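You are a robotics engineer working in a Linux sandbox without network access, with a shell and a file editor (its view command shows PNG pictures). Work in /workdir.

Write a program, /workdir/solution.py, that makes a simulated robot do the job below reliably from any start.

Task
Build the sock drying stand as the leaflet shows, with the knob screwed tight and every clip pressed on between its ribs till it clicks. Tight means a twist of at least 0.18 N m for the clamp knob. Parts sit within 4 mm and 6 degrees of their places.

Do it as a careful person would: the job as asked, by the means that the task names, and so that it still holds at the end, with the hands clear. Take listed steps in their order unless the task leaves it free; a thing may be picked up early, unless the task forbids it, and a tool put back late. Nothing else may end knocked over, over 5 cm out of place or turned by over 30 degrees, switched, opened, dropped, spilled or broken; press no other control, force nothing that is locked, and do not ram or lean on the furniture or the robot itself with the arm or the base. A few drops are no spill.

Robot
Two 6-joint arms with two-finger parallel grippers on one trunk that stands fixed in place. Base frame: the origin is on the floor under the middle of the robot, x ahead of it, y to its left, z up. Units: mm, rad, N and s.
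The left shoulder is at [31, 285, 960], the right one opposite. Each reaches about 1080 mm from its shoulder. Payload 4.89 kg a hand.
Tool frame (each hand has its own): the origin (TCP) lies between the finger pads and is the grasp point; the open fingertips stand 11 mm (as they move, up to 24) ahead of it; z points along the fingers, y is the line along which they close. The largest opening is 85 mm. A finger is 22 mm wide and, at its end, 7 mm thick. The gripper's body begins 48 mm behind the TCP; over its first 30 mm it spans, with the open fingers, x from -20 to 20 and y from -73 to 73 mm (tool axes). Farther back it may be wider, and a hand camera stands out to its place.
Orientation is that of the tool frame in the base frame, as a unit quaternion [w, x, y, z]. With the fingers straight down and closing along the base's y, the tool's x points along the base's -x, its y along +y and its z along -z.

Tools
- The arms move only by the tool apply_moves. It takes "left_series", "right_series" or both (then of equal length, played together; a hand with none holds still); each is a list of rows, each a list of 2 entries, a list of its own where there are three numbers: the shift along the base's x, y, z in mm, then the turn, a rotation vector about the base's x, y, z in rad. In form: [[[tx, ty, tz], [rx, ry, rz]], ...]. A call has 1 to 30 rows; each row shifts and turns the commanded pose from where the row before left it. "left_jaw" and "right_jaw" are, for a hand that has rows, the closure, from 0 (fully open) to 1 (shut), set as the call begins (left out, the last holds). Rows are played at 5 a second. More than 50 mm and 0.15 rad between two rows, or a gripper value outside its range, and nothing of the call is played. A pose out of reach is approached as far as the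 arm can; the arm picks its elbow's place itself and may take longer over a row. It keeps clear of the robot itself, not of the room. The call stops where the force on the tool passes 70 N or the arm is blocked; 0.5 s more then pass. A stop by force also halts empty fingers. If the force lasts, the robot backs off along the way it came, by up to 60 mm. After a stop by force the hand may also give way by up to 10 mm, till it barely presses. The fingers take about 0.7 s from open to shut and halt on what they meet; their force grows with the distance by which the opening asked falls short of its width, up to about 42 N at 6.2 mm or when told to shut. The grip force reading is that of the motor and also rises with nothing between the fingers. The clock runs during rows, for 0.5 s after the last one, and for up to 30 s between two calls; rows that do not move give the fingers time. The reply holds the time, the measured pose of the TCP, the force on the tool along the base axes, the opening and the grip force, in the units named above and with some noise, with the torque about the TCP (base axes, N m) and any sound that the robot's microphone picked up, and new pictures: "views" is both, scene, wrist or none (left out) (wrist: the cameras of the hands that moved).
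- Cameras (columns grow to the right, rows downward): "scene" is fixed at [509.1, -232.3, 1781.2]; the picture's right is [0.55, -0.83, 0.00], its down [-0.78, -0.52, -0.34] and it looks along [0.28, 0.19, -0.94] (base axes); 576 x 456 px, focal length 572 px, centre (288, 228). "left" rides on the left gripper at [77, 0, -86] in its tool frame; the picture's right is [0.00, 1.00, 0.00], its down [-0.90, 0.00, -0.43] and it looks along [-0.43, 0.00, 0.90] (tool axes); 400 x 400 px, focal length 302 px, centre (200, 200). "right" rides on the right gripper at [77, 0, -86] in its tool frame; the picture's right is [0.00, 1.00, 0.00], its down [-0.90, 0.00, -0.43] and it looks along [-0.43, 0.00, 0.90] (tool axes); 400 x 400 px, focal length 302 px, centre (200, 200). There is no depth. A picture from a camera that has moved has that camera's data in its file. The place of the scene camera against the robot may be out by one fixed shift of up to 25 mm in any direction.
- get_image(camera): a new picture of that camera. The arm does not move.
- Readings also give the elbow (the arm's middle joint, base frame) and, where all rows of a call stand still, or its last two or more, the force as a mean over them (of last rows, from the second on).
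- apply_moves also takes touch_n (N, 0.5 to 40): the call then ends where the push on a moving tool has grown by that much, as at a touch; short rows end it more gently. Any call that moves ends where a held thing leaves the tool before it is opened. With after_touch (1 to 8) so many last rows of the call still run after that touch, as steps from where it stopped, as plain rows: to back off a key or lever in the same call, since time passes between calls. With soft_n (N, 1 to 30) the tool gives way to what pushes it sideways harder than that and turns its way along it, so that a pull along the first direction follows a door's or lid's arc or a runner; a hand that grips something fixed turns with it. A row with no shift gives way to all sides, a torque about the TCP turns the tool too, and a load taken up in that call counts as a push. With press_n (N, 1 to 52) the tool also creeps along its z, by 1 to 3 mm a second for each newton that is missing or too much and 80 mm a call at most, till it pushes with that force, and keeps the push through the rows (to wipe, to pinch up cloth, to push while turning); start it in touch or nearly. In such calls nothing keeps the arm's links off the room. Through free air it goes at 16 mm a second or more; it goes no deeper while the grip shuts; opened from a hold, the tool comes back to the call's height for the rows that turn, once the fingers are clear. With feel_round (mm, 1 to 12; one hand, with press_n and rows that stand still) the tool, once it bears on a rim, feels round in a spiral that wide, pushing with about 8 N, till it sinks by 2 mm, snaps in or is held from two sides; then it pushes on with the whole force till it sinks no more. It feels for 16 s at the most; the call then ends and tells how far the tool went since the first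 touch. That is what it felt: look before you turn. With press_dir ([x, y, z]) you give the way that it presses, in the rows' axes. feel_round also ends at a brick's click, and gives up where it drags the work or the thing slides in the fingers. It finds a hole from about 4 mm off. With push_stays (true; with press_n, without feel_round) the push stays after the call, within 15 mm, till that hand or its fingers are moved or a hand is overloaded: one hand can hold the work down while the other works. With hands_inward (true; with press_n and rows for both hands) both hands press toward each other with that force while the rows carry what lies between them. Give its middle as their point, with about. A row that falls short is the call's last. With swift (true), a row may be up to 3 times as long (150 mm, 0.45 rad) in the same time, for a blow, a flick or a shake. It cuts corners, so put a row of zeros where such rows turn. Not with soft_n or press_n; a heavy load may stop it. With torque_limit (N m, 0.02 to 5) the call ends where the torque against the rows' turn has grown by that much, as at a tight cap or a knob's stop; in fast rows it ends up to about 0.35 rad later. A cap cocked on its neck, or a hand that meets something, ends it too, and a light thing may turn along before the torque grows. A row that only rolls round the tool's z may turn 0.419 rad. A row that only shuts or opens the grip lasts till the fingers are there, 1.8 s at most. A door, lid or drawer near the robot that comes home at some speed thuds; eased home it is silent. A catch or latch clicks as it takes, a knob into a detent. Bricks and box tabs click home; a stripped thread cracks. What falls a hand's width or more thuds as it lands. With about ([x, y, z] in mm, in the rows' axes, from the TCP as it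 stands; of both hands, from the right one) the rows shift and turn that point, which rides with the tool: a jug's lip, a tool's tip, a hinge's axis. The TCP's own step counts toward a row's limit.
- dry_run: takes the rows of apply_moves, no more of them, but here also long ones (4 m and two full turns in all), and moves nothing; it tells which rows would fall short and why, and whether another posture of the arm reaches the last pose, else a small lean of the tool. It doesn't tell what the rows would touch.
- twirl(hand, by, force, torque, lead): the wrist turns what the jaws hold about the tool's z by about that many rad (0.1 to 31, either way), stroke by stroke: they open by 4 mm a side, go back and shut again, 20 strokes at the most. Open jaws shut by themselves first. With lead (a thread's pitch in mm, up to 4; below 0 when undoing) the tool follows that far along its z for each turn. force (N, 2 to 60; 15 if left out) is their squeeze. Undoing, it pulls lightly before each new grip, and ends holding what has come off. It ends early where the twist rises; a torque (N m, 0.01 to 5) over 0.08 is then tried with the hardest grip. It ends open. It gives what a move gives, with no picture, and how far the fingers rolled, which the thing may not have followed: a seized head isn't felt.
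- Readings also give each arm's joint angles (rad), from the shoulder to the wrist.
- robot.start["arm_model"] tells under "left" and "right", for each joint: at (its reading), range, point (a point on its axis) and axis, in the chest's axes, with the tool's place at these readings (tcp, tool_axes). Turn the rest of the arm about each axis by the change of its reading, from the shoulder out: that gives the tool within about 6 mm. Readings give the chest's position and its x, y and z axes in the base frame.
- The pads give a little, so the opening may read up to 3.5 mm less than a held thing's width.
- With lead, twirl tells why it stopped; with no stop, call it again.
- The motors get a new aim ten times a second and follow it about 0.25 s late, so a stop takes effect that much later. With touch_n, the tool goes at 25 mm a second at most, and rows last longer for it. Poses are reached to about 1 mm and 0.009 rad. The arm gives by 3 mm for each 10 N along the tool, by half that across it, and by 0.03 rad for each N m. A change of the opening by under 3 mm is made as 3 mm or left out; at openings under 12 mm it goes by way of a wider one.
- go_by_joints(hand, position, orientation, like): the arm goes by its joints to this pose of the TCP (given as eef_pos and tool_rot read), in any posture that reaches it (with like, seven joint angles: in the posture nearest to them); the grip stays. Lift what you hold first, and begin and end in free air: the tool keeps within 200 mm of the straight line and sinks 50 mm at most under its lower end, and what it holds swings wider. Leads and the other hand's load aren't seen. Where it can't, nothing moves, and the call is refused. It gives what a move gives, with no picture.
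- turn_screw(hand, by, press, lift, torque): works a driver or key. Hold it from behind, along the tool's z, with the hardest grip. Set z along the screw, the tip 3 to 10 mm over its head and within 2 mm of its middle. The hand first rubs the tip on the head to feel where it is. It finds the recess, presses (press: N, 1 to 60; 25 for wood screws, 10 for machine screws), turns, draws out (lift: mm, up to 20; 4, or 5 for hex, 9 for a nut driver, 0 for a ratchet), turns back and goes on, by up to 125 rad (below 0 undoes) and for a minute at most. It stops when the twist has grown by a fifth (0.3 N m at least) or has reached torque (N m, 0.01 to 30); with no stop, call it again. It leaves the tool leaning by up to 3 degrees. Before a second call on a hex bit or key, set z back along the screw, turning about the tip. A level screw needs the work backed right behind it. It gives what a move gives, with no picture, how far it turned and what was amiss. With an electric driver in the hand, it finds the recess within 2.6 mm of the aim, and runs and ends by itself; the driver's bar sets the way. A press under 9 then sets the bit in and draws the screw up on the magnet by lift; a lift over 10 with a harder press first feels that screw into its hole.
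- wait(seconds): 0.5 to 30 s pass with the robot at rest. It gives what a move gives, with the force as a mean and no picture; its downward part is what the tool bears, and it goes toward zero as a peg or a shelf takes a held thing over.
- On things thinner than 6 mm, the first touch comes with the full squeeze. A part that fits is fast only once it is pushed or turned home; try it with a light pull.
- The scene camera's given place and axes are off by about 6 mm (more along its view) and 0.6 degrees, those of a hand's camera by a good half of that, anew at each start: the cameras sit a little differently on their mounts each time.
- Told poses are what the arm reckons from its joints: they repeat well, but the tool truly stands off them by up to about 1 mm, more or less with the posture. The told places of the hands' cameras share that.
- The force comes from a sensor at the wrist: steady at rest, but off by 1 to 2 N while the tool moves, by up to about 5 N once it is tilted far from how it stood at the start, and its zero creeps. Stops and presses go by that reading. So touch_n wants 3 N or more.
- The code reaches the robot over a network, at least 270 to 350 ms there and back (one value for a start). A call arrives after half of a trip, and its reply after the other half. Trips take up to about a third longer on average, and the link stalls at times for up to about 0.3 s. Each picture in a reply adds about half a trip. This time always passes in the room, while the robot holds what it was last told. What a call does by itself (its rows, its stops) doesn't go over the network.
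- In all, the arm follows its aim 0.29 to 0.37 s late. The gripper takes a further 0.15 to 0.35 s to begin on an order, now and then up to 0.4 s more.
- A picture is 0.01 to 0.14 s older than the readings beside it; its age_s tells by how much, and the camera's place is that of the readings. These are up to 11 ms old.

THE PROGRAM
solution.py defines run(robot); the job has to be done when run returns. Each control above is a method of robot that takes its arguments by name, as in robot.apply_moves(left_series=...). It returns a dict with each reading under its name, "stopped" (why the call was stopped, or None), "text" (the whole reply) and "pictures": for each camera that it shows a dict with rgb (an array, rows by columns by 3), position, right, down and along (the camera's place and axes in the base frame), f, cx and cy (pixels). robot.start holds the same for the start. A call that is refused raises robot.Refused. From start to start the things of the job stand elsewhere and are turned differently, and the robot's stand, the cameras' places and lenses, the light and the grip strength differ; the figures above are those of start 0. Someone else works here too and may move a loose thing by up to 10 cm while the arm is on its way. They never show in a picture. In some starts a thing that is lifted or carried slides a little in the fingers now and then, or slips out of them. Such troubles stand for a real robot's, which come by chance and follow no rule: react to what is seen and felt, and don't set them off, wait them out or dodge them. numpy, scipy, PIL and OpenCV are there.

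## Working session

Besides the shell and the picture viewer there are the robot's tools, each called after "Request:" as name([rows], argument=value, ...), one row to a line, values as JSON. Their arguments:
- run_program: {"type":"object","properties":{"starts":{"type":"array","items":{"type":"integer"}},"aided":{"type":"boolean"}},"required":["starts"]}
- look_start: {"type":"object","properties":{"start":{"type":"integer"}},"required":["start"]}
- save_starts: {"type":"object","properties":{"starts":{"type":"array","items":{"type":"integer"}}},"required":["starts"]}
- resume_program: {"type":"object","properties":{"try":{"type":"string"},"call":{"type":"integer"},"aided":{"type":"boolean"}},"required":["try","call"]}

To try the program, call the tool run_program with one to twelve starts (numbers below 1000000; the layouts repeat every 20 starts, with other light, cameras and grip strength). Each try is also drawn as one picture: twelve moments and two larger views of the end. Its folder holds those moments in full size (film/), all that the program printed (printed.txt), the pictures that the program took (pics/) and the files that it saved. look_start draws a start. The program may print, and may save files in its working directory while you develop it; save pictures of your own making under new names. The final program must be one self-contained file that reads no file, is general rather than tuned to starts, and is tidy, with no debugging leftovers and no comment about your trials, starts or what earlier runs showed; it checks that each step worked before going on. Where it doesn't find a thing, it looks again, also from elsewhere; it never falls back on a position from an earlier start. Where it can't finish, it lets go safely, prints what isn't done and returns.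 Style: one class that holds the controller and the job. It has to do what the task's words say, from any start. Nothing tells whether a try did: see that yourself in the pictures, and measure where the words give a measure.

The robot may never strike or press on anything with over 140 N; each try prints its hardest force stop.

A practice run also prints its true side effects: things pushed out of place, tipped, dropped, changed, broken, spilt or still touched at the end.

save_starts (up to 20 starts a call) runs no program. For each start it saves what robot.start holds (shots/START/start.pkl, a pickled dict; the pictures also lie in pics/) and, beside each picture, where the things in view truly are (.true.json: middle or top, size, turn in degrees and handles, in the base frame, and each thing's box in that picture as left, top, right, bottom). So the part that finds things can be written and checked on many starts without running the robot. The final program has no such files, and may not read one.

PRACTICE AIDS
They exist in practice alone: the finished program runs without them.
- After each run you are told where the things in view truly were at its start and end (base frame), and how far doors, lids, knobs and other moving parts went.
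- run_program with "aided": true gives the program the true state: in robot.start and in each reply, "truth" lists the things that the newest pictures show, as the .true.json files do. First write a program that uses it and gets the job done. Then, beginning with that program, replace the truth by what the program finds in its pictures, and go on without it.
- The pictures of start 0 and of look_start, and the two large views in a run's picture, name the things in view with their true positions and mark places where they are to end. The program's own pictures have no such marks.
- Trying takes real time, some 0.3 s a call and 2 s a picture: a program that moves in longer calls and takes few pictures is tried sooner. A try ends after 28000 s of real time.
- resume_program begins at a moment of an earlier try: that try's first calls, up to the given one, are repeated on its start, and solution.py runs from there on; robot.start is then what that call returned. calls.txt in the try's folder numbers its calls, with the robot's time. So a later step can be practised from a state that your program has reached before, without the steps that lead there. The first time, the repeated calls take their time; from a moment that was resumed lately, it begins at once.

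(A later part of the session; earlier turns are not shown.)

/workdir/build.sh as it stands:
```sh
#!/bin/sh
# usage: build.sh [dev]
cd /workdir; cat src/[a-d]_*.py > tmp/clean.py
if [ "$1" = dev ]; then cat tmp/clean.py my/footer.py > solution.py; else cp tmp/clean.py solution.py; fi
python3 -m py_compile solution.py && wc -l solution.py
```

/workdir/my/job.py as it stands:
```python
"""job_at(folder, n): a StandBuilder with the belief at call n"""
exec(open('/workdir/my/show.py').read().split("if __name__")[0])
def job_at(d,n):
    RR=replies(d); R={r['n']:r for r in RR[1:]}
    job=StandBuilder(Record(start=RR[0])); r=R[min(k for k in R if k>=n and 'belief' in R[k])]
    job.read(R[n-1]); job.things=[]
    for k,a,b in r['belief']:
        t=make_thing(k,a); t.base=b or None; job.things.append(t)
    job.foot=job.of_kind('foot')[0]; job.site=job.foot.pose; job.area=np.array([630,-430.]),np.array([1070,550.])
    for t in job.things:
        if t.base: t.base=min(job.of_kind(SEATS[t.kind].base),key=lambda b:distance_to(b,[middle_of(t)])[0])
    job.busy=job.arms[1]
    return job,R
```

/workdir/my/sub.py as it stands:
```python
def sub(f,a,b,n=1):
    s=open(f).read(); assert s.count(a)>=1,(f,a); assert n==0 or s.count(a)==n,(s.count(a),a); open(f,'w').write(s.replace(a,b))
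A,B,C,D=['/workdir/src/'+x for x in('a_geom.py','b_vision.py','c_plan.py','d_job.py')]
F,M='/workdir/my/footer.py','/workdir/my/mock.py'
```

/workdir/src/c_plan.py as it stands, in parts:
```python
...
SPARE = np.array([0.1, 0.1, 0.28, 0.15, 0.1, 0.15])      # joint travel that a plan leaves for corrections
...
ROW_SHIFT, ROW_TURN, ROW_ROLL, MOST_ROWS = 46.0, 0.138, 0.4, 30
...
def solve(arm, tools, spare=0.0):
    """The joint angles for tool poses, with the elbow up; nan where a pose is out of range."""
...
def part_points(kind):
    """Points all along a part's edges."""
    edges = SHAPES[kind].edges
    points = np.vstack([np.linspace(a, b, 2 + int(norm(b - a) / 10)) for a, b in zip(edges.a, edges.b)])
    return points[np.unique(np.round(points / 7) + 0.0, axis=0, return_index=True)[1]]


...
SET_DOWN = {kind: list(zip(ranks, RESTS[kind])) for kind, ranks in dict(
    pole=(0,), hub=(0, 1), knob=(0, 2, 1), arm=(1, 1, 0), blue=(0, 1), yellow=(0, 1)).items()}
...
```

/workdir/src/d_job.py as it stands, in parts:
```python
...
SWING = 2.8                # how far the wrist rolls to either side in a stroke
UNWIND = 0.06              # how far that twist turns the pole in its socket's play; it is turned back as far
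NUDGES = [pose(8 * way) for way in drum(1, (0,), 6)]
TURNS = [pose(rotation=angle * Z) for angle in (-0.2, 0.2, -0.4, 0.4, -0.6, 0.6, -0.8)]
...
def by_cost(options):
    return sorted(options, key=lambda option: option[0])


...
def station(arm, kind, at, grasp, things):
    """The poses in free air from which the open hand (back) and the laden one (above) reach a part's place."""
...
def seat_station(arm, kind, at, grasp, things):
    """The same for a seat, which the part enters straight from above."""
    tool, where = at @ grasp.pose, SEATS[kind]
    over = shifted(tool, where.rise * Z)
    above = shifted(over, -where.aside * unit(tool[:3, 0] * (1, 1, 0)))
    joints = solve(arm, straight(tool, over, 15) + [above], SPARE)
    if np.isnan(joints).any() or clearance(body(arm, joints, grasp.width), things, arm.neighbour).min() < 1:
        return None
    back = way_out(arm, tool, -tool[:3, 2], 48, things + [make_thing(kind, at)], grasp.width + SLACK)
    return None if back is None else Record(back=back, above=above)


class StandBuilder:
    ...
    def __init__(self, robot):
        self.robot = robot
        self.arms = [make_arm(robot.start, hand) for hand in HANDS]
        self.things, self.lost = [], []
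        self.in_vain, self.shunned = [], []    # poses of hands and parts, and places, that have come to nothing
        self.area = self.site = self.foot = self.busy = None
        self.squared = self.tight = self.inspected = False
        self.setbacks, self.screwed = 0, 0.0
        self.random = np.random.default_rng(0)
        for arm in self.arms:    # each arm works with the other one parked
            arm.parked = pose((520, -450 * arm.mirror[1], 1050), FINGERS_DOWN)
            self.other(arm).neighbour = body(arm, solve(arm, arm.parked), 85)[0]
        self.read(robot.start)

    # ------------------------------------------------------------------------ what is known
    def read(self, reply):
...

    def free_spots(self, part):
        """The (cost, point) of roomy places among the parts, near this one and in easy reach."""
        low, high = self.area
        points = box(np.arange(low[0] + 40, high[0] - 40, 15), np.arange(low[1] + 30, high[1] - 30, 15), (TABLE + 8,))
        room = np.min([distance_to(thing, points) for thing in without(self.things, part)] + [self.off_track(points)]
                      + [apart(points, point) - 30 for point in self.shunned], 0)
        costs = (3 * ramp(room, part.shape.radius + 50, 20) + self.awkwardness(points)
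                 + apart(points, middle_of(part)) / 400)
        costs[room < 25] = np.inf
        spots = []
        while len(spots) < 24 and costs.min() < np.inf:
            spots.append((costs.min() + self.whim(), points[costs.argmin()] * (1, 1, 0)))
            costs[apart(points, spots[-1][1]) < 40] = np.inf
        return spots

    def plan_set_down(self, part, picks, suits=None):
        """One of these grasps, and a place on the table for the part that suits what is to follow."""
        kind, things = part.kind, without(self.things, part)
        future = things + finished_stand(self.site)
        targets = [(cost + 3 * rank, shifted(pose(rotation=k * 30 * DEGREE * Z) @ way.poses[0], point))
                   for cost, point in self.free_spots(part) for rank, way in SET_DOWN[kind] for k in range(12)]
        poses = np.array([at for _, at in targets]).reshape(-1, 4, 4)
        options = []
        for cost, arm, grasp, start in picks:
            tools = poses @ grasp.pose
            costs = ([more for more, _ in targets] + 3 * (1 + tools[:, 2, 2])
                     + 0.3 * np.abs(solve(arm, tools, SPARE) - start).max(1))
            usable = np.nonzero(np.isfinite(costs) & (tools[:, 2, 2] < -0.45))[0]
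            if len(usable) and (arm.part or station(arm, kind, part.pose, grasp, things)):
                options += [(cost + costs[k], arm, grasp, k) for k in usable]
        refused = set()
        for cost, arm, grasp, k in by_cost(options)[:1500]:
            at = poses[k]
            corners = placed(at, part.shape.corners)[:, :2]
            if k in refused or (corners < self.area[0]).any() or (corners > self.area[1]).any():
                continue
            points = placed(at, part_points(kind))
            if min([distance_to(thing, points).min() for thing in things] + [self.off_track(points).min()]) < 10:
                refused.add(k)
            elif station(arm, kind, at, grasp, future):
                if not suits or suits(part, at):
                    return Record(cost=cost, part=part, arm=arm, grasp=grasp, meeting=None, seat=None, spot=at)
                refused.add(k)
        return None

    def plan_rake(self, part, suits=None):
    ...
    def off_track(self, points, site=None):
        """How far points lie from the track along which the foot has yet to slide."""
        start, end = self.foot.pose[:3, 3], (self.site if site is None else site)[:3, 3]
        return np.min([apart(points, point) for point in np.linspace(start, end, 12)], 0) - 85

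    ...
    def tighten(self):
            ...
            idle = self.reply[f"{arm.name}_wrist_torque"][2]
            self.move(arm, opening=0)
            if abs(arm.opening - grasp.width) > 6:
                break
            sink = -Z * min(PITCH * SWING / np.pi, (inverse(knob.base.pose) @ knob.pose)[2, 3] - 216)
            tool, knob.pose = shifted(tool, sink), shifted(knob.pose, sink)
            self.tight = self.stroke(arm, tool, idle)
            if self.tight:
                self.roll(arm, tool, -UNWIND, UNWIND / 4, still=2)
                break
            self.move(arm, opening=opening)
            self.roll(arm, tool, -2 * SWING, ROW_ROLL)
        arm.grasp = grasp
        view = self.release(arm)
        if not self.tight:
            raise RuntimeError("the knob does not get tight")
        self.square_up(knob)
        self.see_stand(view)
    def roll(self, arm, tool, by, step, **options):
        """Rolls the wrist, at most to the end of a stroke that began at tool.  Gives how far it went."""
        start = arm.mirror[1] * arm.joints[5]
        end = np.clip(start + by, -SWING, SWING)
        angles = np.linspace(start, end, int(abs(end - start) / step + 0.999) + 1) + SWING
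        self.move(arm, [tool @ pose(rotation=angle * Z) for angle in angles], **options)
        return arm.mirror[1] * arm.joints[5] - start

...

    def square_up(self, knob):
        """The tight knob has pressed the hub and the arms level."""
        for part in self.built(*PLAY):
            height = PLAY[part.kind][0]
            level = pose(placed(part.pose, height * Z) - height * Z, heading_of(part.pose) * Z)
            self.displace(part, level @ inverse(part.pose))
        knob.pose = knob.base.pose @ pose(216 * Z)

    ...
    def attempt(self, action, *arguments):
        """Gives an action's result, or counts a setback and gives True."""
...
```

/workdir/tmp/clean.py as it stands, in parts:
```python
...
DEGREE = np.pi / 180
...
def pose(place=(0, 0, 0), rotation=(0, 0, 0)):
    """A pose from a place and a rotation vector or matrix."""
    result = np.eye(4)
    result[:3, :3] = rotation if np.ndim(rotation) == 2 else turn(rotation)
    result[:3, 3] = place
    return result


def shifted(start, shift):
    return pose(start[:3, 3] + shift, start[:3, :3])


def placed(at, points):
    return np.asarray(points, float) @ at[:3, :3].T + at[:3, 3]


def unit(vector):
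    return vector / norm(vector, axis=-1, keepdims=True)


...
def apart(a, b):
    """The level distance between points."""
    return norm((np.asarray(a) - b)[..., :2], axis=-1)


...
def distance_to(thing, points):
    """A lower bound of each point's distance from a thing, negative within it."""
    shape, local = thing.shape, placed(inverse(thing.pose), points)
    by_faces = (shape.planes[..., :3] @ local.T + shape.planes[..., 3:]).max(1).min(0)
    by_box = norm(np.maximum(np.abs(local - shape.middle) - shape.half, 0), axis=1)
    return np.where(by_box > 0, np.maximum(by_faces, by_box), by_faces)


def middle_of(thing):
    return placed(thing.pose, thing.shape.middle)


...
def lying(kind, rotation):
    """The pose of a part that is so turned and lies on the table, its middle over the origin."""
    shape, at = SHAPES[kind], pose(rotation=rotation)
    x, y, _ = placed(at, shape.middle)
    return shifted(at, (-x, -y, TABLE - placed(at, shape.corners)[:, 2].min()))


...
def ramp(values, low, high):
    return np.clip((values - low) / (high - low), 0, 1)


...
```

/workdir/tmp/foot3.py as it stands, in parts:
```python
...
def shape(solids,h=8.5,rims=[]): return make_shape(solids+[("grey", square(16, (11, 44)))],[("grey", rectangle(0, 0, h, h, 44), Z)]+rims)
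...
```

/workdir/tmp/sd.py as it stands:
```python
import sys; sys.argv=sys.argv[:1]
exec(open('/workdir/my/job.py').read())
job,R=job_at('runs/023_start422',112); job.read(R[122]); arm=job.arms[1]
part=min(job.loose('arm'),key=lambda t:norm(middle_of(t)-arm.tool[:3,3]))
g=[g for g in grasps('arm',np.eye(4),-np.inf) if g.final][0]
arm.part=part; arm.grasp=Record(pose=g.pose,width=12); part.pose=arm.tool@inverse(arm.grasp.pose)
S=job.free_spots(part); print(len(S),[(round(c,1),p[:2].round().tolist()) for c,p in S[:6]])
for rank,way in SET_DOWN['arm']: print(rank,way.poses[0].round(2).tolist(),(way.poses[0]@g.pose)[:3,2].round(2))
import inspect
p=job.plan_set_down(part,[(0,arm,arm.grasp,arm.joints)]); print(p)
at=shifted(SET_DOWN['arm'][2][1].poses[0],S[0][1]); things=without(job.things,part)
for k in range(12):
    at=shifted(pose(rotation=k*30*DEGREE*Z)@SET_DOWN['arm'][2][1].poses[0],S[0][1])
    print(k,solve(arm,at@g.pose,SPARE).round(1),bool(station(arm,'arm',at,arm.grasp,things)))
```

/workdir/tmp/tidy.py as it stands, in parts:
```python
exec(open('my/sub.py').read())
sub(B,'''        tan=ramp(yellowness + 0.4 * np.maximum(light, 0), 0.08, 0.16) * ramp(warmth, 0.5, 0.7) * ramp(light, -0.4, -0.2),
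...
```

```bash
cd /workdir; export OPENBLAS_NUM_THREADS=1; cat > tmp/ed.py <<'EOF'
exec(open('my/sub.py').read())
sub(D,'''UNWIND = 0.06              # how far that twist turns the pole in its socket's play; it is turned back as far
''','')
sub(D,'''                self.roll(arm, tool, -UNWIND, UNWIND / 4, still=2)
''','''                self.unwind(arm, tool, idle)
''')
sub(D,'''    def square_up(self, knob):''','''    def unwind(self, arm, tool, idle):
        """The twist has turned the pole in its socket's play.  Turns it back, but only till it first resists."""
        for _ in range(5):
            self.roll(arm, tool, -0.016, ROW_ROLL, still=2)
            if self.reply[f"{arm.name}_wrist_torque"][2] - idle < -0.025:
                break

    def square_up(self, knob):''')
sub(D,'''    def free_spots(self, part):
        """The (cost, point) of roomy places among the parts, near this one and in easy reach."""''','''    def free_spots(self, part, arm):
        """The (cost, point) of roomy places among the parts, near this one and in easy reach of an arm."""''')
sub(D,'''                 + apart(points, middle_of(part)) / 400)
        costs[room < 25]''','''                 + apart(points, middle_of(part)) / 400 + 6 * ramp(apart(points, arm.base), 820, 980))
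        costs[room < 25]''')
sub(D,'''        targets = [(cost + 3 * rank, shifted(pose(rotation=k * 30 * DEGREE * Z) @ way.poses[0], point))
                   for cost, point in self.free_spots(part) for rank, way in SET_DOWN[kind] for k in range(12)]
        poses = np.array([at for _, at in targets]).reshape(-1, 4, 4)
        options = []
        for cost, arm, grasp, start in picks:
            tools = poses @ grasp.pose
            costs = ([more for more, _ in targets] + 3 * (1 + tools[:, 2, 2])
                     + 0.3 * np.abs(solve(arm, tools, SPARE) - start).max(1))
            usable = np.nonzero(np.isfinite(costs) & (tools[:, 2, 2] < -0.45))[0]
            if len(usable) and (arm.part or station(arm, kind, part.pose, grasp, things)):
                options += [(cost + costs[k], arm, grasp, k) for k in usable]
        refused = set()
        for cost, arm, grasp, k in by_cost(options)[:1500]:
            at = poses[k]
            corners = placed(at, part.shape.corners)[:, :2]
            if k in refused or (corners < self.area[0]).any() or (corners > self.area[1]).any():
                continue
            points = placed(at, part_points(kind))
            if min([distance_to(thing, points).min() for thing in things] + [self.off_track(points).min()]) < 10:
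                refused.add(k)
            elif station(arm, kind, at, grasp, future):
                if not suits or suits(part, at):
                    return Record(cost=cost, part=part, arm=arm, grasp=grasp, meeting=None, seat=None, spot=at)
                refused.add(k)
        return None
''','''        targets = {arm.name: self.set_down_poses(part, arm) for arm in self.arms if any(arm is p[1] for p in picks)}
        options = []
        for cost, arm, grasp, start in picks:
            costs, poses = targets[arm.name]
            tools = poses @ grasp.pose
            costs = costs + 3 * (1 + tools[:, 2, 2]) + 0.3 * np.abs(solve(arm, tools, SPARE) - start).max(1)
            usable = np.nonzero(np.isfinite(costs) & (tools[:, 2, 2] < -0.45))[0]
            if len(usable) and (arm.part or station(arm, kind, part.pose, grasp, things)):
                options += [(cost + costs[k], arm, grasp, poses[k]) for k in usable]
        refused = set()
        for cost, arm, grasp, at in by_cost(options)[:1500]:
            corners = placed(at, part.shape.corners)[:, :2]
            if at.tobytes() in refused or (corners < self.area[0]).any() or (corners > self.area[1]).any():
                continue
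            points = placed(at, part_points(kind))
            if min([distance_to(thing, points).min() for thing in things] + [self.off_track(points).min()]) < 10:
                refused.add(at.tobytes())
            elif station(arm, kind, at, grasp, future):
                if not suits or suits(part, at):
                    return Record(cost=cost, part=part, arm=arm, grasp=grasp, meeting=None, seat=None, spot=at)
                refused.add(at.tobytes())
        return None
''')
sub(D,'''    def plan_set_down(self, part, picks, suits=None):''','''    def set_down_poses(self, part, arm):
        """The costs and poses in which an arm may set a part down; a held one at worst just as it hangs."""
        rests = [(3 * rank, way.poses[0]) for rank, way in SET_DOWN[part.kind]]
        rests += [(15, lying(part.kind, part.pose[:3, :3]))] * (arm.part is part)
        targets = [(cost + more, shifted(pose(rotation=k * 30 * DEGREE * Z) @ at, point))
                   for cost, point in self.free_spots(part, arm) for more, at in rests for k in range(12)]
        return np.array([cost for cost, _ in targets]), np.array([at for _, at in targets]).reshape(-1, 4, 4)

    def plan_set_down(self, part, picks, suits=None):''')
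sub(D,'''        for arm in self.arms:
            if arm.part:
                self.attempt(self.let_go, arm)
''','''        for arm in self.arms:
            for action in (self.put_away, self.let_go):
                if arm.part:
                    self.attempt(action, arm)
''')
EOF
python tmp/ed.py; sed -i 's/job.free_spots(part)/job.free_spots(part,arm)/' tmp/sd.py; ./build.sh dev; python tmp/sd.py | cut -c1-300 | head -8; cat my/all.sh; grep -n "wrist_torque" my/mock.py | cut -c1-200
```

```text
2148 solution.py
24 [(np.float64(2.8), [865.0, -400.0]), (np.float64(3.2), [820.0, -400.0]), (np.float64(3.2), [850.0, -340.0]), (np.float64(3.5), [805.0, -325.0]), (np.float64(3.6), [715.0, -295.0]), (np.float64(3.6), [760.0, -310.0])]
1 [[1.0, 0.0, 0.0, -62.0], [0.0, 0.0, -1.0, -1.5], [0.0, 1.0, 0.0, 746.0], [0.0, 0.0, 0.0, 1.0]] [ 0.  1. -0.]
1 [[1.0, 0.0, 0.0, -62.0], [0.0, 0.0, 1.0, 1.5], [0.0, -1.0, 0.0, 746.0], [0.0, 0.0, 0.0, 1.0]] [ 0. -1. -0.]
0 [[0.99, 0.0, 0.15, -61.02], [0.0, 1.0, 0.0, 0.0], [-0.15, 0.0, 0.99, 760.15], [0.0, 0.0, 0.0, 1.0]] [-0.15  0.   -0.99]
namespace(cost=np.float64(3.3513949939632997), part=namespace(kind='arm', shape=namespace(colours=array(['white', 'white', 'white', 'white', 'white', 'white'], dtype='<U5'), corners=array([[ -6. ,  -6. ,   0. ],
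       [ -6. ,  -6. ,  14. ],
       [ -6. ,   6. ,   0. ],
       [ -6. ,   6. ,  14. ],
#!/bin/bash
# all.sh layouts... : two mock processes
export OPENBLAS_NUM_THREADS=1; cd /workdir
printf '%s\n' "$@" | xargs -P2 -n1 python3 my/mock.py 2>&1 | grep -v 'setbacks;\|^ *$' | cut -c1-${W:-420}
167:                      n + '_contact_force': [0, 0, 0], n + '_wrist_torque': [0, 0, max(0, (s.screw - 37.5) * .74) * bool(x.part and x.part.base)], n + '_grasp_force': 0})
```

```bash
cd /workdir; export OPENBLAS_NUM_THREADS=1; for s in 412 419 421; do echo == $s; grep -n -B9 "^!! Setback: the \(fingers\|hub does\)" runs/023_start$s/log.txt | sed 's/ *\(right\|left\) joints allow.*\]//' | cut -c1-200; done | head -90; (W=200 my/all.sh 0:1 1:2 2:1 3:2 4:1 5:2 6:1 7:2 9:1 12:2 14:1 17:2 > tmp/c1.txt 2>&1 &)
```

```text
== 412
25-    #15 t55.5 cpu0.2 r n14 {'views': 'wrist', 'right_jaw': 0.0} p[808.4, -115.8, 889.4] F[0.4, -1.1, -0.8] Tz0.01 o84.8 g0.1
26-  second_look blue@[804.0, -147.0, 748.0] -> [804.4, -147.3, 748.0] hd-39.8 up[-1.0, -0.0, -0.0] err[-0.2, 2.7, 0.0] yaw-177/151.0 tilt90/90
27-  restore blue@[804.0, -147.0, 748.0] -> None err[-0.2, 2.7, 0.0] yaw-177/151.0 tilt90/90
28-carry_out plan(blue@[831.0, -234.0, 748.0] up[-1.0, -0.0, -0.0] right w53 dir[-0.23, 0.12, -0.97] cost8.3 SETDOWN@[708.1, -384.0, 748.0] hd0.0 up[-1.0, 0.0, 0.0])
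29-    #16 t58.5 cpu0.3 r n8 {'views': 'wrist', 'right_jaw': 0.16} p[863.3, -221.8, 834.4] F[-0.5, 0.9, 1.5] Tz0.05 o70.8 g0.0
30-  refit blue@[828.0, -234.0, 748.0] -> fit(n111 s0.97 w0.96) err[-1.3, 1.9, 0.0] yaw166/-108.0 tilt90/90
31-take right blue@[828.0, -234.0, 748.0] .
32-    #17 t63.2 cpu0.0 r n17 {'touch_n': 4.5} p[846.6, -213.5, 768.3] F[-0.1, 0.9, 0.9] Tz0.07 o70.8 g0.0 stopped in row 17 (right hand): the force on the tool changed by as much as was asked; the
33-    #18 t65.0 cpu0.0 r n4 {} p[861.0, -222.4, 835.2] F[-0.4, 1.3, 0.2] Tz0.05 o70.8 g0.1
34:!! Setback: the fingers did not get the blue.
--
153-    #107 t321.8 cpu0.0 r n18 {'touch_n': 4.5} p[715.4, -55.6, 976.8] F[-1.2, -0.5, 3.5] Tz-0.03 o58.0 g40.2 stopped in row 10 (right hand): the force on the tool changed by as much as was asked; t
154-    #108 t324.5 cpu0.0 r n18 {'touch_n': 4.5} p[716.5, -53.9, 977.0] F[-1.7, -0.6, 3.0] Tz-0.08 o58.0 g40.1 stopped in row 9 (right hand): the force on the tool changed by as much as was asked; th
155-    #109 t327.2 cpu0.0 r n18 {'touch_n': 4.5} p[716.4, -58.4, 976.9] F[-1.4, -0.7, 3.2] Tz-0.05 o58.0 g40.1 stopped in row 9 (right hand): the force on the tool changed by as much as was asked; th
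156-    #110 t330.0 cpu0.0 r n18 {'touch_n': 4.5} p[718.3, -58.3, 977.0] F[-1.8, -0.4, 3.1] Tz-0.08 o58.0 g39.9 stopped in row 10 (right hand): the force on the tool changed by as much as was asked; t
157-    #111 t332.7 cpu0.0 r n18 {'touch_n': 4.5} p[718.1, -56.4, 977.0] F[-1.7, -0.9, 3.0] Tz-0.09 o58.0 g40.1 stopped in row 9 (right hand): the force on the tool changed by as much as was asked; th
158-    #112 t335.4 cpu0.0 r n18 {'touch_n': 4.5} p[716.3, -60.1, 976.9] F[-1.8, -0.8, 3.1] Tz-0.07 o58.0 g40.2 stopped in row 9 (right hand): the force on the tool changed by as much as was asked; th
159-  push_home hub@[716.0, -51.0, 953.0] -> False err[3.4, 24.7, -48.1] yaw-11/-12.0 tilt0/0
160-    #113 t336.8 cpu0.0 r n2 {} p[716.0, -59.8, 978.9] F[-1.3, -1.2, 2.2] Tz-0.07 o58.0 g40.1
161-    #114 t339.8 cpu0.0 r n10 {'touch_n': 4.5} p[716.4, -59.7, 1021.0] F[-1.4, -0.4, 1.8] Tz-0.07 o58.0 g40.2
162:!! Setback: the hub does not go into its seat.
== 419
122-  fit_seated arm@[720.0, -24.0, 954.0] -> fit(n155 s1.00 w0.99) err[0.6, -0.2, -1.0] yaw77/77.0 tilt3/3
123-carry_out plan(arm@[863.0, 505.0, 746.0] up[0.0, 1.0, -0.0] left w14 dir[-0.0, -0.0, -1.0] cost0.1 HANDOVER@[678.0, 299.0, 961.0] seat@[735.0, -48.0, 954.0])
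124-    #65 t213.7 cpu0.2 l n17 {'views': 'wrist', 'left_jaw': 0.62} p[785.7, 524.8, 838.8] F[0.3, -0.7, 0.1] Tz0.03 o32.6 g0.0
125-  refit arm@[866.0, 505.0, 746.0] -> fit(n185 s0.99 w0.97) err[1.1, -0.6, -0.0] yaw171/171.0 tilt90/90
126-take left arm@[866.0, 505.0, 746.0] .
127-    #66 t218.3 cpu0.0 l n17 {'touch_n': 4.5} p[787.8, 524.5, 767.1] F[1.0, -0.2, -0.2] Tz0.03 o32.6 g0.0
128-    #67 t220.0 cpu0.0 l n1 {'left_jaw': 1.0} p[787.8, 524.5, 767.1] F[1.0, -0.3, 0.3] Tz0.03 o0.0 g26.5
129-    #68 t221.8 cpu0.0 l n1 {'left_jaw': 0.62} p[787.8, 524.5, 767.1] F[0.8, -0.3, -0.1] Tz0.02 o32.0 g0.2
130-    #69 t223.7 cpu0.0 l n4 {} p[787.7, 524.4, 838.9] F[-0.2, -0.2, -0.4] Tz0.02 o32.0 g0.0
131:!! Setback: the fingers did not get the arm.
== 421
396-  refit blue@[778.0, -269.0, 748.0] -> fit(n185 s0.83 w0.76) err[0.7, 1.2, 0.0] yaw19/101.0 tilt90/90
397-carry_out plan(blue@[778.0, -269.0, 748.0] up[-1.0, 0.0, -0.0] right w21 dir[-0.01, 0.87, -0.5] cost3.0 seat@[790.0, -62.0, 920.0])
398-    #196 t594.0 cpu0.1 r n13 {'views': 'wrist', 'right_jaw': 0.54} p[780.6, -446.5, 829.8] F[-2.2, -2.0, -0.2] Tz-0.25 o39.6 g0.0
399-  refit blue@[779.0, -269.0, 748.0] -> fit(n118 s0.98 w0.97) err[1.2, 1.7, 0.0] yaw33/101.0 tilt90/90
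400-take right blue@[779.0, -269.0, 748.0] .
401-    #197 t601.0 cpu0.0 r n29 {'touch_n': 4.5} p[779.3, -330.3, 763.3] F[-2.2, -2.6, -0.4] Tz-0.25 o39.6 g0.0
402-    #198 t602.7 cpu0.0 r n1 {'right_jaw': 1.0} p[779.4, -330.4, 763.3] F[-2.4, -2.4, -0.1] Tz-0.27 o0.0 g18.7
403-    #199 t604.5 cpu0.0 r n1 {'right_jaw': 0.54} p[779.4, -330.4, 763.3] F[-2.1, -2.4, -0.2] Tz-0.23 o38.8 g0.1
404-    #200 t606.8 cpu0.0 r n7 {} p[779.5, -445.4, 830.6] F[-2.1, -1.0, -0.7] Tz-0.24 o38.8 g0.1
405:!! Setback: the fingers did not get the blue.
```

```bash
cd /workdir; sed -n 100,200p runs/023_start412/log.txt | sed 's/ *\(right\|left\) joints allow.*\]//; s/stopped in row.*/ST/' | grep -v "touch_n.*977\.\|touch_n.*976\." | cut -c1-190 | head -90
```

```text
  push_home hub@[716.0, -46.0, 953.0] -> False err[5.0, 27.5, -48.3] yaw-11/-13.0 tilt0/1
    #78 t244.3 cpu0.0 r n2 {} p[715.6, -55.5, 978.7] F[-1.5, -0.3, 1.6] Tz-0.09 o58.0 g39.8
    #79 t247.3 cpu0.0 r n10 {'touch_n': 4.5} p[715.6, -55.3, 1020.9] F[-1.2, -0.9, 1.3] Tz-0.05 o58.0 g40.6
    #80 t249.1 cpu0.0 r n4 {'views': 'wrist'} p[711.1, -85.0, 1024.8] F[-1.9, -0.5, 2.4] Tz-0.13 o58.0 g40.5
  see_held hub@[711.0, -76.0, 1001.0] -> None err[-1.7, -0.1, -0.2] yaw-12/-12.0 tilt0/0
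  refit pole@[714.0, -48.0, 752.0] -> fit(n0 s0.00 w0.00) err[1.5, -0.9, 0.5] yaw-11/166.0 tilt1/0
  refit foot@[714.0, -48.0, 740.0] -> fit(n45 s0.99 w0.93) err[-0.1, -1.3, 0.0] yaw-11/76.0 tilt0/0
    #81 t251.3 cpu0.1 r n5 {} p[716.7, -56.2, 1013.8] F[-1.2, -0.5, 2.4] Tz-0.04 o58.0 g40.3
    #82 t254.3 cpu0.0 r n10 {'touch_n': 4.5} p[717.1, -56.8, 978.5] F[-1.5, -0.1, 1.8] Tz-0.07 o58.0 g40.4
  push_home hub@[716.0, -51.0, 953.0] -> False err[3.4, 24.7, -48.1] yaw-11/-12.0 tilt0/0
    #113 t336.8 cpu0.0 r n2 {} p[716.0, -59.8, 978.9] F[-1.3, -1.2, 2.2] Tz-0.07 o58.0 g40.1
    #114 t339.8 cpu0.0 r n10 {'touch_n': 4.5} p[716.4, -59.7, 1021.0] F[-1.4, -0.4, 1.8] Tz-0.07 o58.0 g40.2
!! Setback: the hub does not go into its seat.
put_away right
set_down right [689.6, -384.0, 740.0] hd0.0 up[0.0, 0.0, 1.0]
    #115 t343.6 cpu0.2 r n13 {'views': 'wrist'} p[691.3, -392.8, 835.7] F[-1.3, 0.3, 2.0] Tz-0.05 o58.0 g40.4
  see_held hub@[690.0, -384.0, 812.0] -> None err[-1.2, 0.1, -0.4] yaw-0/0.0 tilt0/0
    #116 t348.3 cpu0.1 r n18 {'touch_n': 4.5} p[691.2, -392.8, 764.0] F[-1.2, -0.6, 3.2] Tz-0.04 o58.0 g39.9 ST
    #117 t350.1 cpu0.0 r n1 {'right_jaw': 0.11} p[691.2, -392.8, 764.0] F[-1.0, -0.5, 2.3] Tz-0.03 o76.0 g0.1
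    #118 t352.4 cpu0.0 r n6 {'views': 'wrist'} p[690.5, -429.7, 826.1] F[-1.8, -0.1, 2.1] Tz-0.12 o76.0 g0.0
  refit hub@[690.0, -384.0, 740.0] -> fit(n292 s0.92 w0.94) err[-1.2, -0.3, -0.0] yaw-0/0.0 tilt0/0
search 
  found_seated hub@[690.0, -384.0, 740.0] -> False err[-1.2, -0.3, -0.0] yaw-0/0.0 tilt0/0
    #119 t355.6 cpu0.1 r n10 {'views': 'wrist', 'right_jaw': 0.0} p[689.5, -384.4, 961.6] F[-0.6, -0.2, -0.7] Tz0.0 o84.8 g0.1
    #120 t359.1 cpu0.3 r n10 {'views': 'wrist', 'right_jaw': 0.0} p[607.0, -388.5, 876.7] F[-0.5, -3.8, 0.1] Tz0.3 o84.8 g0.0
  second_look hub@[692.0, -384.0, 740.0] -> [691.6, -384.3, 740.0] hd89.8 up[-0.0, -0.0, 1.0] err[0.6, -0.3, -0.0] yaw90/0.0 tilt0/0
  restore hub@[692.0, -384.0, 740.0] -> None err[0.6, -0.3, -0.0] yaw90/0.0 tilt0/0
carry_out plan(hub@[692.0, -384.0, 740.0] up[-0.0, -0.0, 1.0] right w58 dir[0.0, -0.0, -1.0] cost1.2 seat@[717.0, -48.0, 930.0])
    #121 t363.5 cpu0.2 r n15 {'views': 'wrist', 'right_jaw': 0.11} p[692.2, -384.9, 825.6] F[-0.5, -0.4, 0.5] Tz0.01 o76.0 g0.0
  refit hub@[690.0, -384.0, 740.0] -> fit(n295 s0.99 w0.98) err[-1.2, -0.2, -0.0] yaw90/0.0 tilt0/0
take right hub@[690.0, -384.0, 740.0] .
    #122 t367.5 cpu0.0 r n14 {'touch_n': 4.5} p[689.4, -383.9, 767.0] F[-0.1, -0.7, 0.4] Tz-0.01 o76.0 g0.1
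    #123 t369.9 cpu0.0 r n1 {'right_jaw': 1.0} p[689.7, -383.9, 767.5] F[0.1, -0.7, 0.9] Tz-0.02 o58.0 g40.9
seat_part right . [691.6, -384.3, 838.3] hd89.8 up[-0.0, 0.0, -1.0]
    #124 t373.8 cpu0.0 r n14 {'views': 'wrist'} p[710.8, -75.0, 1028.1] F[-0.1, -0.9, -0.5] Tz0.01 o58.0 g40.7
  see_held hub@[709.0, -75.0, 1001.0] -> None err[-2.0, -0.3, 0.2] yaw79/-11.0 tilt0/0
  refit pole@[714.0, -47.0, 752.0] -> fit(n74 s0.86 w0.69) err[-1.2, 0.0, 0.5] yaw-11/166.0 tilt0/0
    #125 t376.0 cpu0.1 r n5 {} p[713.5, -45.7, 1015.8] F[-0.8, -0.6, -0.4] Tz0.0 o58.0 g40.2
    #126 t379.0 cpu0.0 r n10 {'touch_n': 4.5} p[713.8, -47.0, 981.2] F[-0.4, -0.3, -0.2] Tz0.01 o58.0 g40.0
    #127 t382.7 cpu0.0 r n15 {'touch_n': 4.5} p[714.5, -46.6, 957.3] F[-0.3, -0.9, 0.4] Tz0.03 o58.0 g40.2 ST
  push_home hub@[713.0, -47.0, 930.0] -> True err[1.7, 28.1, -70.6] yaw78/-11.0 tilt0/0
    #128 t384.3 cpu0.0 r n1 {'right_jaw': 0.11} p[714.5, -46.6, 957.3] F[-0.5, -0.7, 0.3] Tz0.03 o76.0 g0.2
    #129 t386.5 cpu0.0 r n6 {'views': 'wrist'} p[713.9, -45.7, 1017.5] F[0.3, -0.7, -0.8] Tz-0.01 o76.0 g0.1
  refit pole@[713.0, -48.0, 752.0] -> fit(n293 s0.98 w0.96) err[-1.2, -0.1, 0.5] yaw-11/166.0 tilt0/0
  refit hub@[712.0, -47.0, 930.0] -> fit(n265 s0.99 w0.99) err[-1.5, 0.3, 0.0] yaw79/-12.0 tilt1/0
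  fit_seated hub@[712.0, -47.0, 930.0] -> fit(n263 s0.99 w0.98) err[-1.5, 0.3, 0.0] yaw79/-12.0 tilt1/0
carry_out plan(arm@[824.0, 143.0, 746.0] up[0.0, 1.0, 0.0] left w14 dir[0.22, 0.14, -0.97] cost1.2 HANDOVER@[680.0, 189.0, 882.0] seat@[708.0, -67.0, 954.0])
    #130 t390.6 cpu0.4 r n13 {} p[520.3, -450.5, 1049.5] F[0.4, -1.1, -0.1] Tz0.02 o76.0 g0.1
    #131 t394.8 cpu0.0 l n16 {'views': 'wrist', 'left_jaw': 0.62} p[875.4, 167.6, 838.2] F[0.8, -0.2, 0.0] Tz0.02 o31.6 g0.1
  refit arm@[823.0, 142.0, 746.0] -> fit(n192 s0.97 w0.93) err[-1.1, 0.6, 0.0] yaw33/32.0 tilt90/90
take left arm@[823.0, 142.0, 746.0] .
```

```bash
cd /workdir; export OPENBLAS_NUM_THREADS=1; sed -n 44,72p runs/023_start412/log.txt | sed 's/ *\(right\|left\) joints allow.*\]//; s/stopped in row.*/ST/' | cut -c1-190; python my/show.py s412 45 80 124 2>&1 | tail -3; cat tmp/c1.txt
```

```text
slide_foot 
    #22 t77.7 cpu0.3 r n7 {'views': 'wrist', 'right_jaw': 0.41} p[740.3, -19.6, 856.1] F[-0.3, -0.8, 0.1] Tz0.0 o49.9 g0.0
  refit foot@[740.0, -19.0, 740.0] -> fit(n261 s0.99 w0.98) err[-0.2, 2.0, 0.0] yaw-11/79.0 tilt0/0
take right foot@[740.0, -19.0, 740.0] .
    #23 t82.2 cpu0.0 r n17 {'touch_n': 4.5} p[740.4, -18.9, 784.2] F[-0.1, 0.1, 0.9] Tz0.03 o49.9 g0.0
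    #24 t84.7 cpu0.0 r n1 {'right_jaw': 1.0} p[740.1, -18.9, 784.2] F[1.5, 0.2, 0.8] Tz-0.02 o31.9 g41.2
    #25 t86.5 cpu0.0 r n4 {} p[715.3, -43.3, 782.6] F[4.0, 3.9, -0.2] Tz0.04 o31.9 g41.1
    #26 t89.7 cpu0.0 r n11 {} p[714.1, -46.8, 781.9] F[-0.3, 0.1, -5.7] Tz-0.12 o31.9 g40.7
    #27 t92.2 cpu0.0 r n1 {'right_jaw': 0.41} p[714.3, -46.5, 781.9] F[0.0, -0.3, 0.5] Tz-0.01 o49.9 g0.0
    #28 t94.2 cpu0.0 r n5 {'views': 'wrist'} p[714.8, -46.5, 833.9] F[-0.5, -0.2, 0.4] Tz-0.01 o49.9 g0.0
  refit foot@[714.0, -45.0, 740.0] -> fit(n290 s0.94 w0.92) err[0.1, 2.4, 0.0] yaw-13/76.0 tilt0/0
carry_out plan(pole@[700.0, 275.0, 753.0] up[-1.0, -0.0, -0.0] left w16 dir[0.01, -0.71, -0.71] cost3.9 seat@[714.0, -45.0, 752.0])
    #29 t98.4 cpu0.2 r n14 {} p[519.3, -450.1, 1050.0] F[-0.2, 0.0, 0.5] Tz0.01 o49.9 g0.0
    #30 t103.0 cpu0.0 l n18 {'views': 'wrist', 'left_jaw': 0.0} p[713.9, -44.9, 854.2] F[0.6, 0.0, -0.2] Tz0.02 o85.2 g0.1
  refit foot@[714.0, -47.0, 740.0] -> fit(n281 s0.97 w0.88) err[0.4, -0.5, 0.0] yaw-13/76.0 tilt0/0
    #31 t108.4 cpu0.1 l n21 {'views': 'wrist', 'left_jaw': 0.6} p[696.6, 462.5, 834.8] F[-0.5, -0.6, -0.7] Tz0.06 o34.4 g0.0
  refit pole@[698.0, 277.0, 753.0] -> fit(n209 s0.89 w0.69) err[-1.6, 2.4, -0.0] yaw90/91.0 tilt90/90
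take left pole@[698.0, 277.0, 753.0] .
    #32 t113.8 cpu0.0 l n21 {'touch_n': 4.5} p[696.7, 396.0, 768.7] F[-0.5, 0.2, 0.0] Tz0.04 o34.4 g0.0
    #33 t115.6 cpu0.0 l n1 {'left_jaw': 1.0} p[696.7, 396.1, 768.8] F[-0.8, 0.3, 0.8] Tz0.05 o16.1 g40.6
seat_part left . [697.8, 394.2, 839.6] hd91.2 up[0.71, -0.0, -0.71]
    #34 t123.2 cpu0.6 l n30 {'views': 'wrist'} p[699.4, -44.1, 922.6] F[0.7, 1.0, -0.6] Tz-0.17 o16.1 g40.7
  see_held pole@[714.0, -48.0, 803.0] -> None err[-0.8, 0.4, 1.0] yaw-13/167.0 tilt0/0
    #35 t125.0 cpu0.0 l n3 {} p[699.5, -44.2, 909.7] F[0.3, 1.3, 0.3] Tz-0.18 o16.1 g40.6
    #36 t126.4 cpu0.0 l n2 {'touch_n': 4.5} p[699.6, -43.1, 906.8] F[0.7, 1.3, 0.3] Tz-0.21 o16.1 g41.0
    #37 t128.4 cpu0.0 l n18 {'touch_n': 4.5} p[699.9, -44.1, 905.3] F[0.1, 0.8, 1.3] Tz-0.15 o16.1 g41.1 ST
    #38 t133.3 cpu0.0 l n21 {'touch_n': 4.5} p[699.3, -43.6, 873.5] F[0.7, 0.8, 1.7] Tz-0.14 o16.1 g40.7 ST
  push_home pole@[714.0, -47.0, 753.0] -> True err[-0.9, 0.9, -48.1] yaw-13/167.0 tilt0/0
    #39 t134.9 cpu0.0 l n1 {'left_jaw': 0.6} p[699.3, -43.6, 873.5] F[0.6, 0.7, 1.1] Tz-0.11 o34.4 g0.1
```

```bash
cd /workdir; export OPENBLAS_NUM_THREADS=1; sed -n 73,88p runs/023_start412/log.txt | sed 's/ *\(right\|left\) joints allow.*\]//; s/stopped in row.*/ST/' | cut -c1-190; N=$(sed -n 73,88p runs/023_start412/log.txt | grep -B1 "see_held hub" | grep -o "#[0-9]*" | tr -d '#'); python my/show.py s412 $N 80 124 2>&1 | tail -3
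```

```text
    #40 t136.9 cpu0.0 l n5 {'views': 'wrist'} p[665.9, -36.7, 907.4] F[1.1, 0.8, 0.0] Tz-0.18 o34.4 g0.0
  refit pole@[714.0, -47.0, 752.0] -> fit(n81 s0.69 w0.53) err[1.8, -0.2, 0.5] yaw-13/167.0 tilt1/0
  fit_seated pole@[714.0, -47.0, 752.0] -> fit(n81 s0.84 w0.67) err[1.8, -0.2, 0.5] yaw-13/167.0 tilt1/0
carry_out plan(hub@[959.0, 7.0, 740.0] up[0.0, 0.0, 1.0] right w58 dir[0.2, 0.46, -0.87] cost2.8 seat@[717.0, -47.0, 930.0])
    #41 t141.0 cpu0.1 l n14 {} p[519.6, 450.1, 1050.1] F[0.2, -0.4, 0.2] Tz0.0 o34.4 g0.1
    #42 t145.8 cpu0.0 r n19 {'views': 'wrist', 'right_jaw': 0.11} p[942.0, -32.1, 827.0] F[-1.6, -1.0, 2.4] Tz-0.03 o76.0 g0.0
  refit hub@[956.0, 5.0, 740.0] -> fit(n292 s0.97 w0.97) err[-1.2, -0.2, -0.0] yaw-23/-23.0 tilt0/0
take right hub@[956.0, 5.0, 740.0] .
    #43 t150.4 cpu0.0 r n17 {'touch_n': 4.5} p[952.6, -2.8, 763.9] F[-1.3, -0.8, 3.0] Tz-0.03 o76.0 g0.2
    #44 t152.9 cpu0.0 r n1 {'right_jaw': 1.0} p[952.7, -3.0, 764.1] F[-1.4, -1.1, 2.9] Tz-0.04 o58.0 g40.3
seat_part right . [956.5, 0.7, 836.7] hd-113.2 up[0.5, 0.0, -0.87]
    #45 t156.9 cpu0.1 r n15 {'views': 'wrist'} p[709.1, -83.2, 1024.9] F[-1.6, -0.3, 2.0] Tz-0.06 o58.0 g39.7
  see_held hub@[710.0, -74.0, 1001.0] -> None err[-1.3, -0.3, -0.4] yaw-13/-13.0 tilt1/1
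  refit pole@[714.0, -47.0, 752.0] -> fit(n0 s0.00 w0.00) err[1.8, -0.2, 0.5] yaw-13/167.0 tilt1/0
  refit foot@[714.0, -48.0, 740.0] -> fit(n46 s0.98 w0.87) err[0.1, -1.2, 0.0] yaw-11/76.0 tilt0/0
    #46 t158.9 cpu0.1 r n4 {} p[716.4, -56.7, 1013.2] F[-2.0, -0.4, 2.0] Tz-0.08 o58.0 g40.1
```

View /workdir/tmp/a.png

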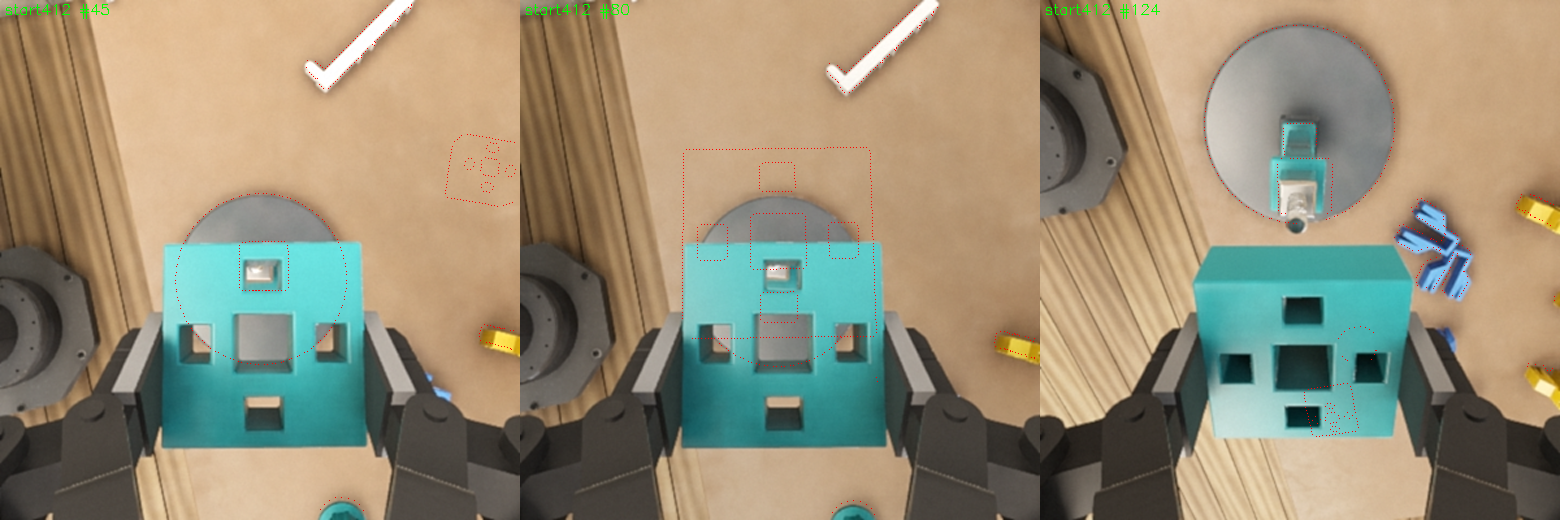

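```bash
cd /workdir; export OPENBLAS_NUM_THREADS=1; sleep 240; cat tmp/c1.txt; pgrep -f mock.py | wc -l; grep -h -A3 "see_held \(hub\|knob\)" runs/02[1-3]_start*/log.txt | grep "refit \(pole\|hub\)" | grep -o "fit(n[0-9]*" | tr -d 'fit(n' | sort -n | tr '\n' ' '
```

```text
== 1:2: built 15/15 screw 37.8 stops 27 presses 9 sim 717s wall 27s  
== 0:1: built 15/15 screw 37.8 stops 38 presses 11 sim 860s wall 36s  
== 2:1: built 15/15 screw 37.8 stops 20 presses 10 sim 756s wall 25s  
== 3:2: built 15/15 screw 37.8 stops 84 presses 9 sim 812s wall 26s  
== 5:2: built 15/15 screw 37.8 stops 27 presses 13 sim 724s wall 26s  
== 4:1: built 15/15 screw 37.8 stops 37 presses 10 sim 944s wall 36s  
      197s the arm does not go into its seat.
== 7:2: built 15/15 screw 37.8 stops 20 presses 12 sim 722s wall 28s  
== 6:1: built 15/15 screw 37.8 stops 33 presses 35 sim 883s wall 31s  
== 9:1: built 15/15 screw 37.8 stops 23 presses 8 sim 877s wall 36s  
== 12:2: built 15/15 screw 37.8 stops 43 presses 8 sim 871s wall 35s  
== 14:1: built 15/15 screw 37.8 stops 36 presses 32 sim 957s wall 33s  
      312s the arm does not go into its seat.
== 17:2: built 15/15 screw 37.8 stops 23 presses 32 sim 987s wall 39s  
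0
0 0 70 71 73 73 74 74 74 74 75 75 75 75 75 75 76 76 77 77 78 78 89 93 93 94 395 401 424 424 425 431 432 435 436 438 441 444 445 447 448 449 451 452 454 455 455 457 457 457 457 458 460 462 462 465 466 469 470 470 471 471 473 477 478 482 483 484 485 487 489 494 496 497 499 505 
```

```bash
cd /workdir; export OPENBLAS_NUM_THREADS=1; cat > tmp/ed.py <<'EOF'
exec(open('my/sub.py').read())
sub(D,'''    above = shifted(over, -where.aside * unit(tool[:3, 0] * (1, 1, 0)))
''','''    aside = where.aside * (1 + 2 * max(tool[2, 0], 0))    # the more, the more the camera leans over the part
    above = shifted(over, -aside * unit(tool[:3, 0] * (1, 1, 0)))
''')
EOF
python tmp/ed.py; ./build.sh dev; for m in m4_1 m14_1; do grep -B32 "^!! Setback: the arm does not" tmp/$m/log.txt | grep -v "touch_n" | cut -c1-170 | tail -14; echo; done
```

```text
2149 solution.py
  see_held arm@[709.0, -73.0, 1004.0] -> None err[0.1, -0.1, 0.1] yaw-103/-103 tilt0/0
  refit pole@[715.0, -45.0, 752.0] -> fit(n337 s1.00 w1.00) err[0.1, 0.2, 0.0] yaw-13/-13 tilt0/0
  refit hub@[715.0, -45.0, 930.0] -> fit(n337 s1.00 w1.00) err[0.2, -0.2, 0.0] yaw77/77 tilt1/0
    #50 t160.7 cpu0.1 l n4 {} p[704.3, -91.6, 1007.3] F[0, 0, 0] Tz0 o11.5 g0  
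  push_home arm@[710.0, -66.0, 974.0] -> False err[1.7, 6.2, -30.1] yaw-103/-103 tilt0/0
    #58 t175.4 cpu0.0 l n2 {} p[703.8, -93.6, 1000.8] F[0, 0, 0] Tz0 o11.5 g0  
    #60 t178.7 cpu0.0 l n4 {'views': 'wrist'} p[702.6, -99.5, 1031.3] F[0, 0, 0] Tz0 o11.5 g0  
  see_held arm@[709.0, -72.0, 1004.0] -> None err[0.1, -0.2, 0.2] yaw-103/-103 tilt0/0
  refit pole@[715.0, -45.0, 752.0] -> fit(n336 s1.00 w1.00) err[0.1, 0.1, 0.0] yaw-13/-13 tilt0/0
  refit hub@[715.0, -46.0, 930.0] -> fit(n336 s1.00 w1.00) err[0.1, -0.3, 0.0] yaw77/77 tilt2/0
    #61 t180.5 cpu0.1 l n4 {} p[704.3, -91.3, 1007.6] F[0, 0, 0] Tz0 o11.5 g0  
  push_home arm@[711.0, -62.0, 974.0] -> False err[2.0, 10.3, -30.1] yaw-103/-103 tilt0/0
    #69 t195.4 cpu0.0 l n2 {} p[704.5, -89.1, 1001.1] F[0, 0, 0] Tz0 o11.5 g0  
!! Setback: the arm does not go into its seat.

  refit arm@[711.0, -50.0, 954.0] -> fit(n96 s0.99 w0.99) err[0.3, -0.0, 1.4] yaw-103/-103 tilt1/0
    #90 t275.6 cpu0.1 r n4 {} p[668.3, -19.3, 1007.1] F[0, 0, 0] Tz0 o11.5 g0  
  push_home arm@[697.0, -25.0, 974.0] -> False err[9.7, -1.2, -30.3] yaw167/167 tilt0/0
    #98 t290.2 cpu0.0 r n2 {} p[670.0, -19.0, 1000.8] F[0, 0, 0] Tz0 o11.5 g0  
    #100 t293.5 cpu0.0 r n4 {'views': 'wrist'} p[660.5, -17.5, 1031.1] F[0, 0, 0] Tz0 o11.5 g0  
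  see_held arm@[688.0, -24.0, 1004.0] -> None err[0.0, 0.1, 0.2] yaw167/167 tilt0/0
  refit pole@[716.0, -30.0, 752.0] -> fit(n453 s0.99 w0.99) err[0.3, 0.1, 0.0] yaw77/77 tilt0/0
  refit hub@[715.0, -30.0, 930.0] -> fit(n453 s1.00 w0.99) err[0.2, 0.2, 0.0] yaw77/167 tilt1/0
  refit arm@[720.0, -10.0, 954.0] -> fit(n98 s0.99 w0.94) err[0.5, 0.2, 1.9] yaw77/77 tilt2/0
  refit arm@[710.0, -49.0, 954.0] -> fit(n96 s1.00 w1.00) err[0.1, 0.0, 0.5] yaw-103/-103 tilt1/0
    #101 t295.4 cpu0.1 r n4 {} p[668.0, -19.3, 1006.8] F[0, 0, 0] Tz0 o11.5 g0  
  push_home arm@[697.0, -26.0, 974.0] -> False err[9.6, -1.8, -30.2] yaw167/167 tilt0/0
    #109 t309.9 cpu0.0 r n2 {} p[670.0, -19.5, 1000.8] F[0, 0, 0] Tz0 o11.5 g0  
!! Setback: the arm does not go into its seat.
```

```bash
cd /workdir; sed -n 1,150p my/mock.py | grep -n -i "window\|toler\|rim\|bias\|miss" | cut -c1-260; grep -A9 "#50 t160" tmp/m4_1/log.txt | cut -c1-120
```

```text
14:        E = shape.edges; idx = np.nonzero(E.rim)[0]; loop = []
79:        if kind in CLIPS: return W.rim if abs(off[1]) > 2.3 else 3 if abs(off[0]) < 1.25 else 5
81:        return 0 if abs(off[:2]).max() < dict(pole=.6, hub=.6, knob=.7, arm=1.7)[kind] else W.rim
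    #50 t160.7 cpu0.1 l n4 {} p[704.3, -91.6, 1007.3] F[0, 0, 0] Tz0 o11.5 g0  
    #51 t161.9 cpu0.0 l n2 {'touch_n': 4.5} p[704.4, -91.7, 1003.3] F[0, 0, 0] Tz0 o11.5 g0  
    #52 t163.4 cpu0.0 l n14 {'touch_n': 4.5} p[704.3, -91.6, 1001.1] F[0, 0, 0] Tz0 o11.5 g0 force seated 
    #53 t165.5 cpu0.0 l n17 {'touch_n': 4.5} p[704.3, -91.9, 1000.8] F[0, 0, 0] Tz0 o11.5 g0 force seated 
    #54 t167.7 cpu0.0 l n17 {'touch_n': 4.5} p[704.5, -90.1, 1000.9] F[0, 0, 0] Tz0 o11.5 g0 force seated 
    #55 t169.8 cpu0.0 l n17 {'touch_n': 4.5} p[703.9, -93.4, 1000.8] F[0, 0, 0] Tz0 o11.5 g0 force seated 
    #56 t172.0 cpu0.0 l n17 {'touch_n': 4.5} p[705.0, -89.7, 1000.9] F[0, 0, 0] Tz0 o11.5 g0 force seated 
    #57 t174.1 cpu0.0 l n17 {'touch_n': 4.5} p[703.8, -93.6, 1000.8] F[0, 0, 0] Tz0 o11.5 g0 force seated 
  push_home arm@[710.0, -66.0, 974.0] -> False err[1.7, 6.2, -30.1] yaw-103/-103 tilt0/0
    #58 t175.4 cpu0.0 l n2 {} p[703.8, -93.6, 1000.8] F[0, 0, 0] Tz0 o11.5 g0  
```

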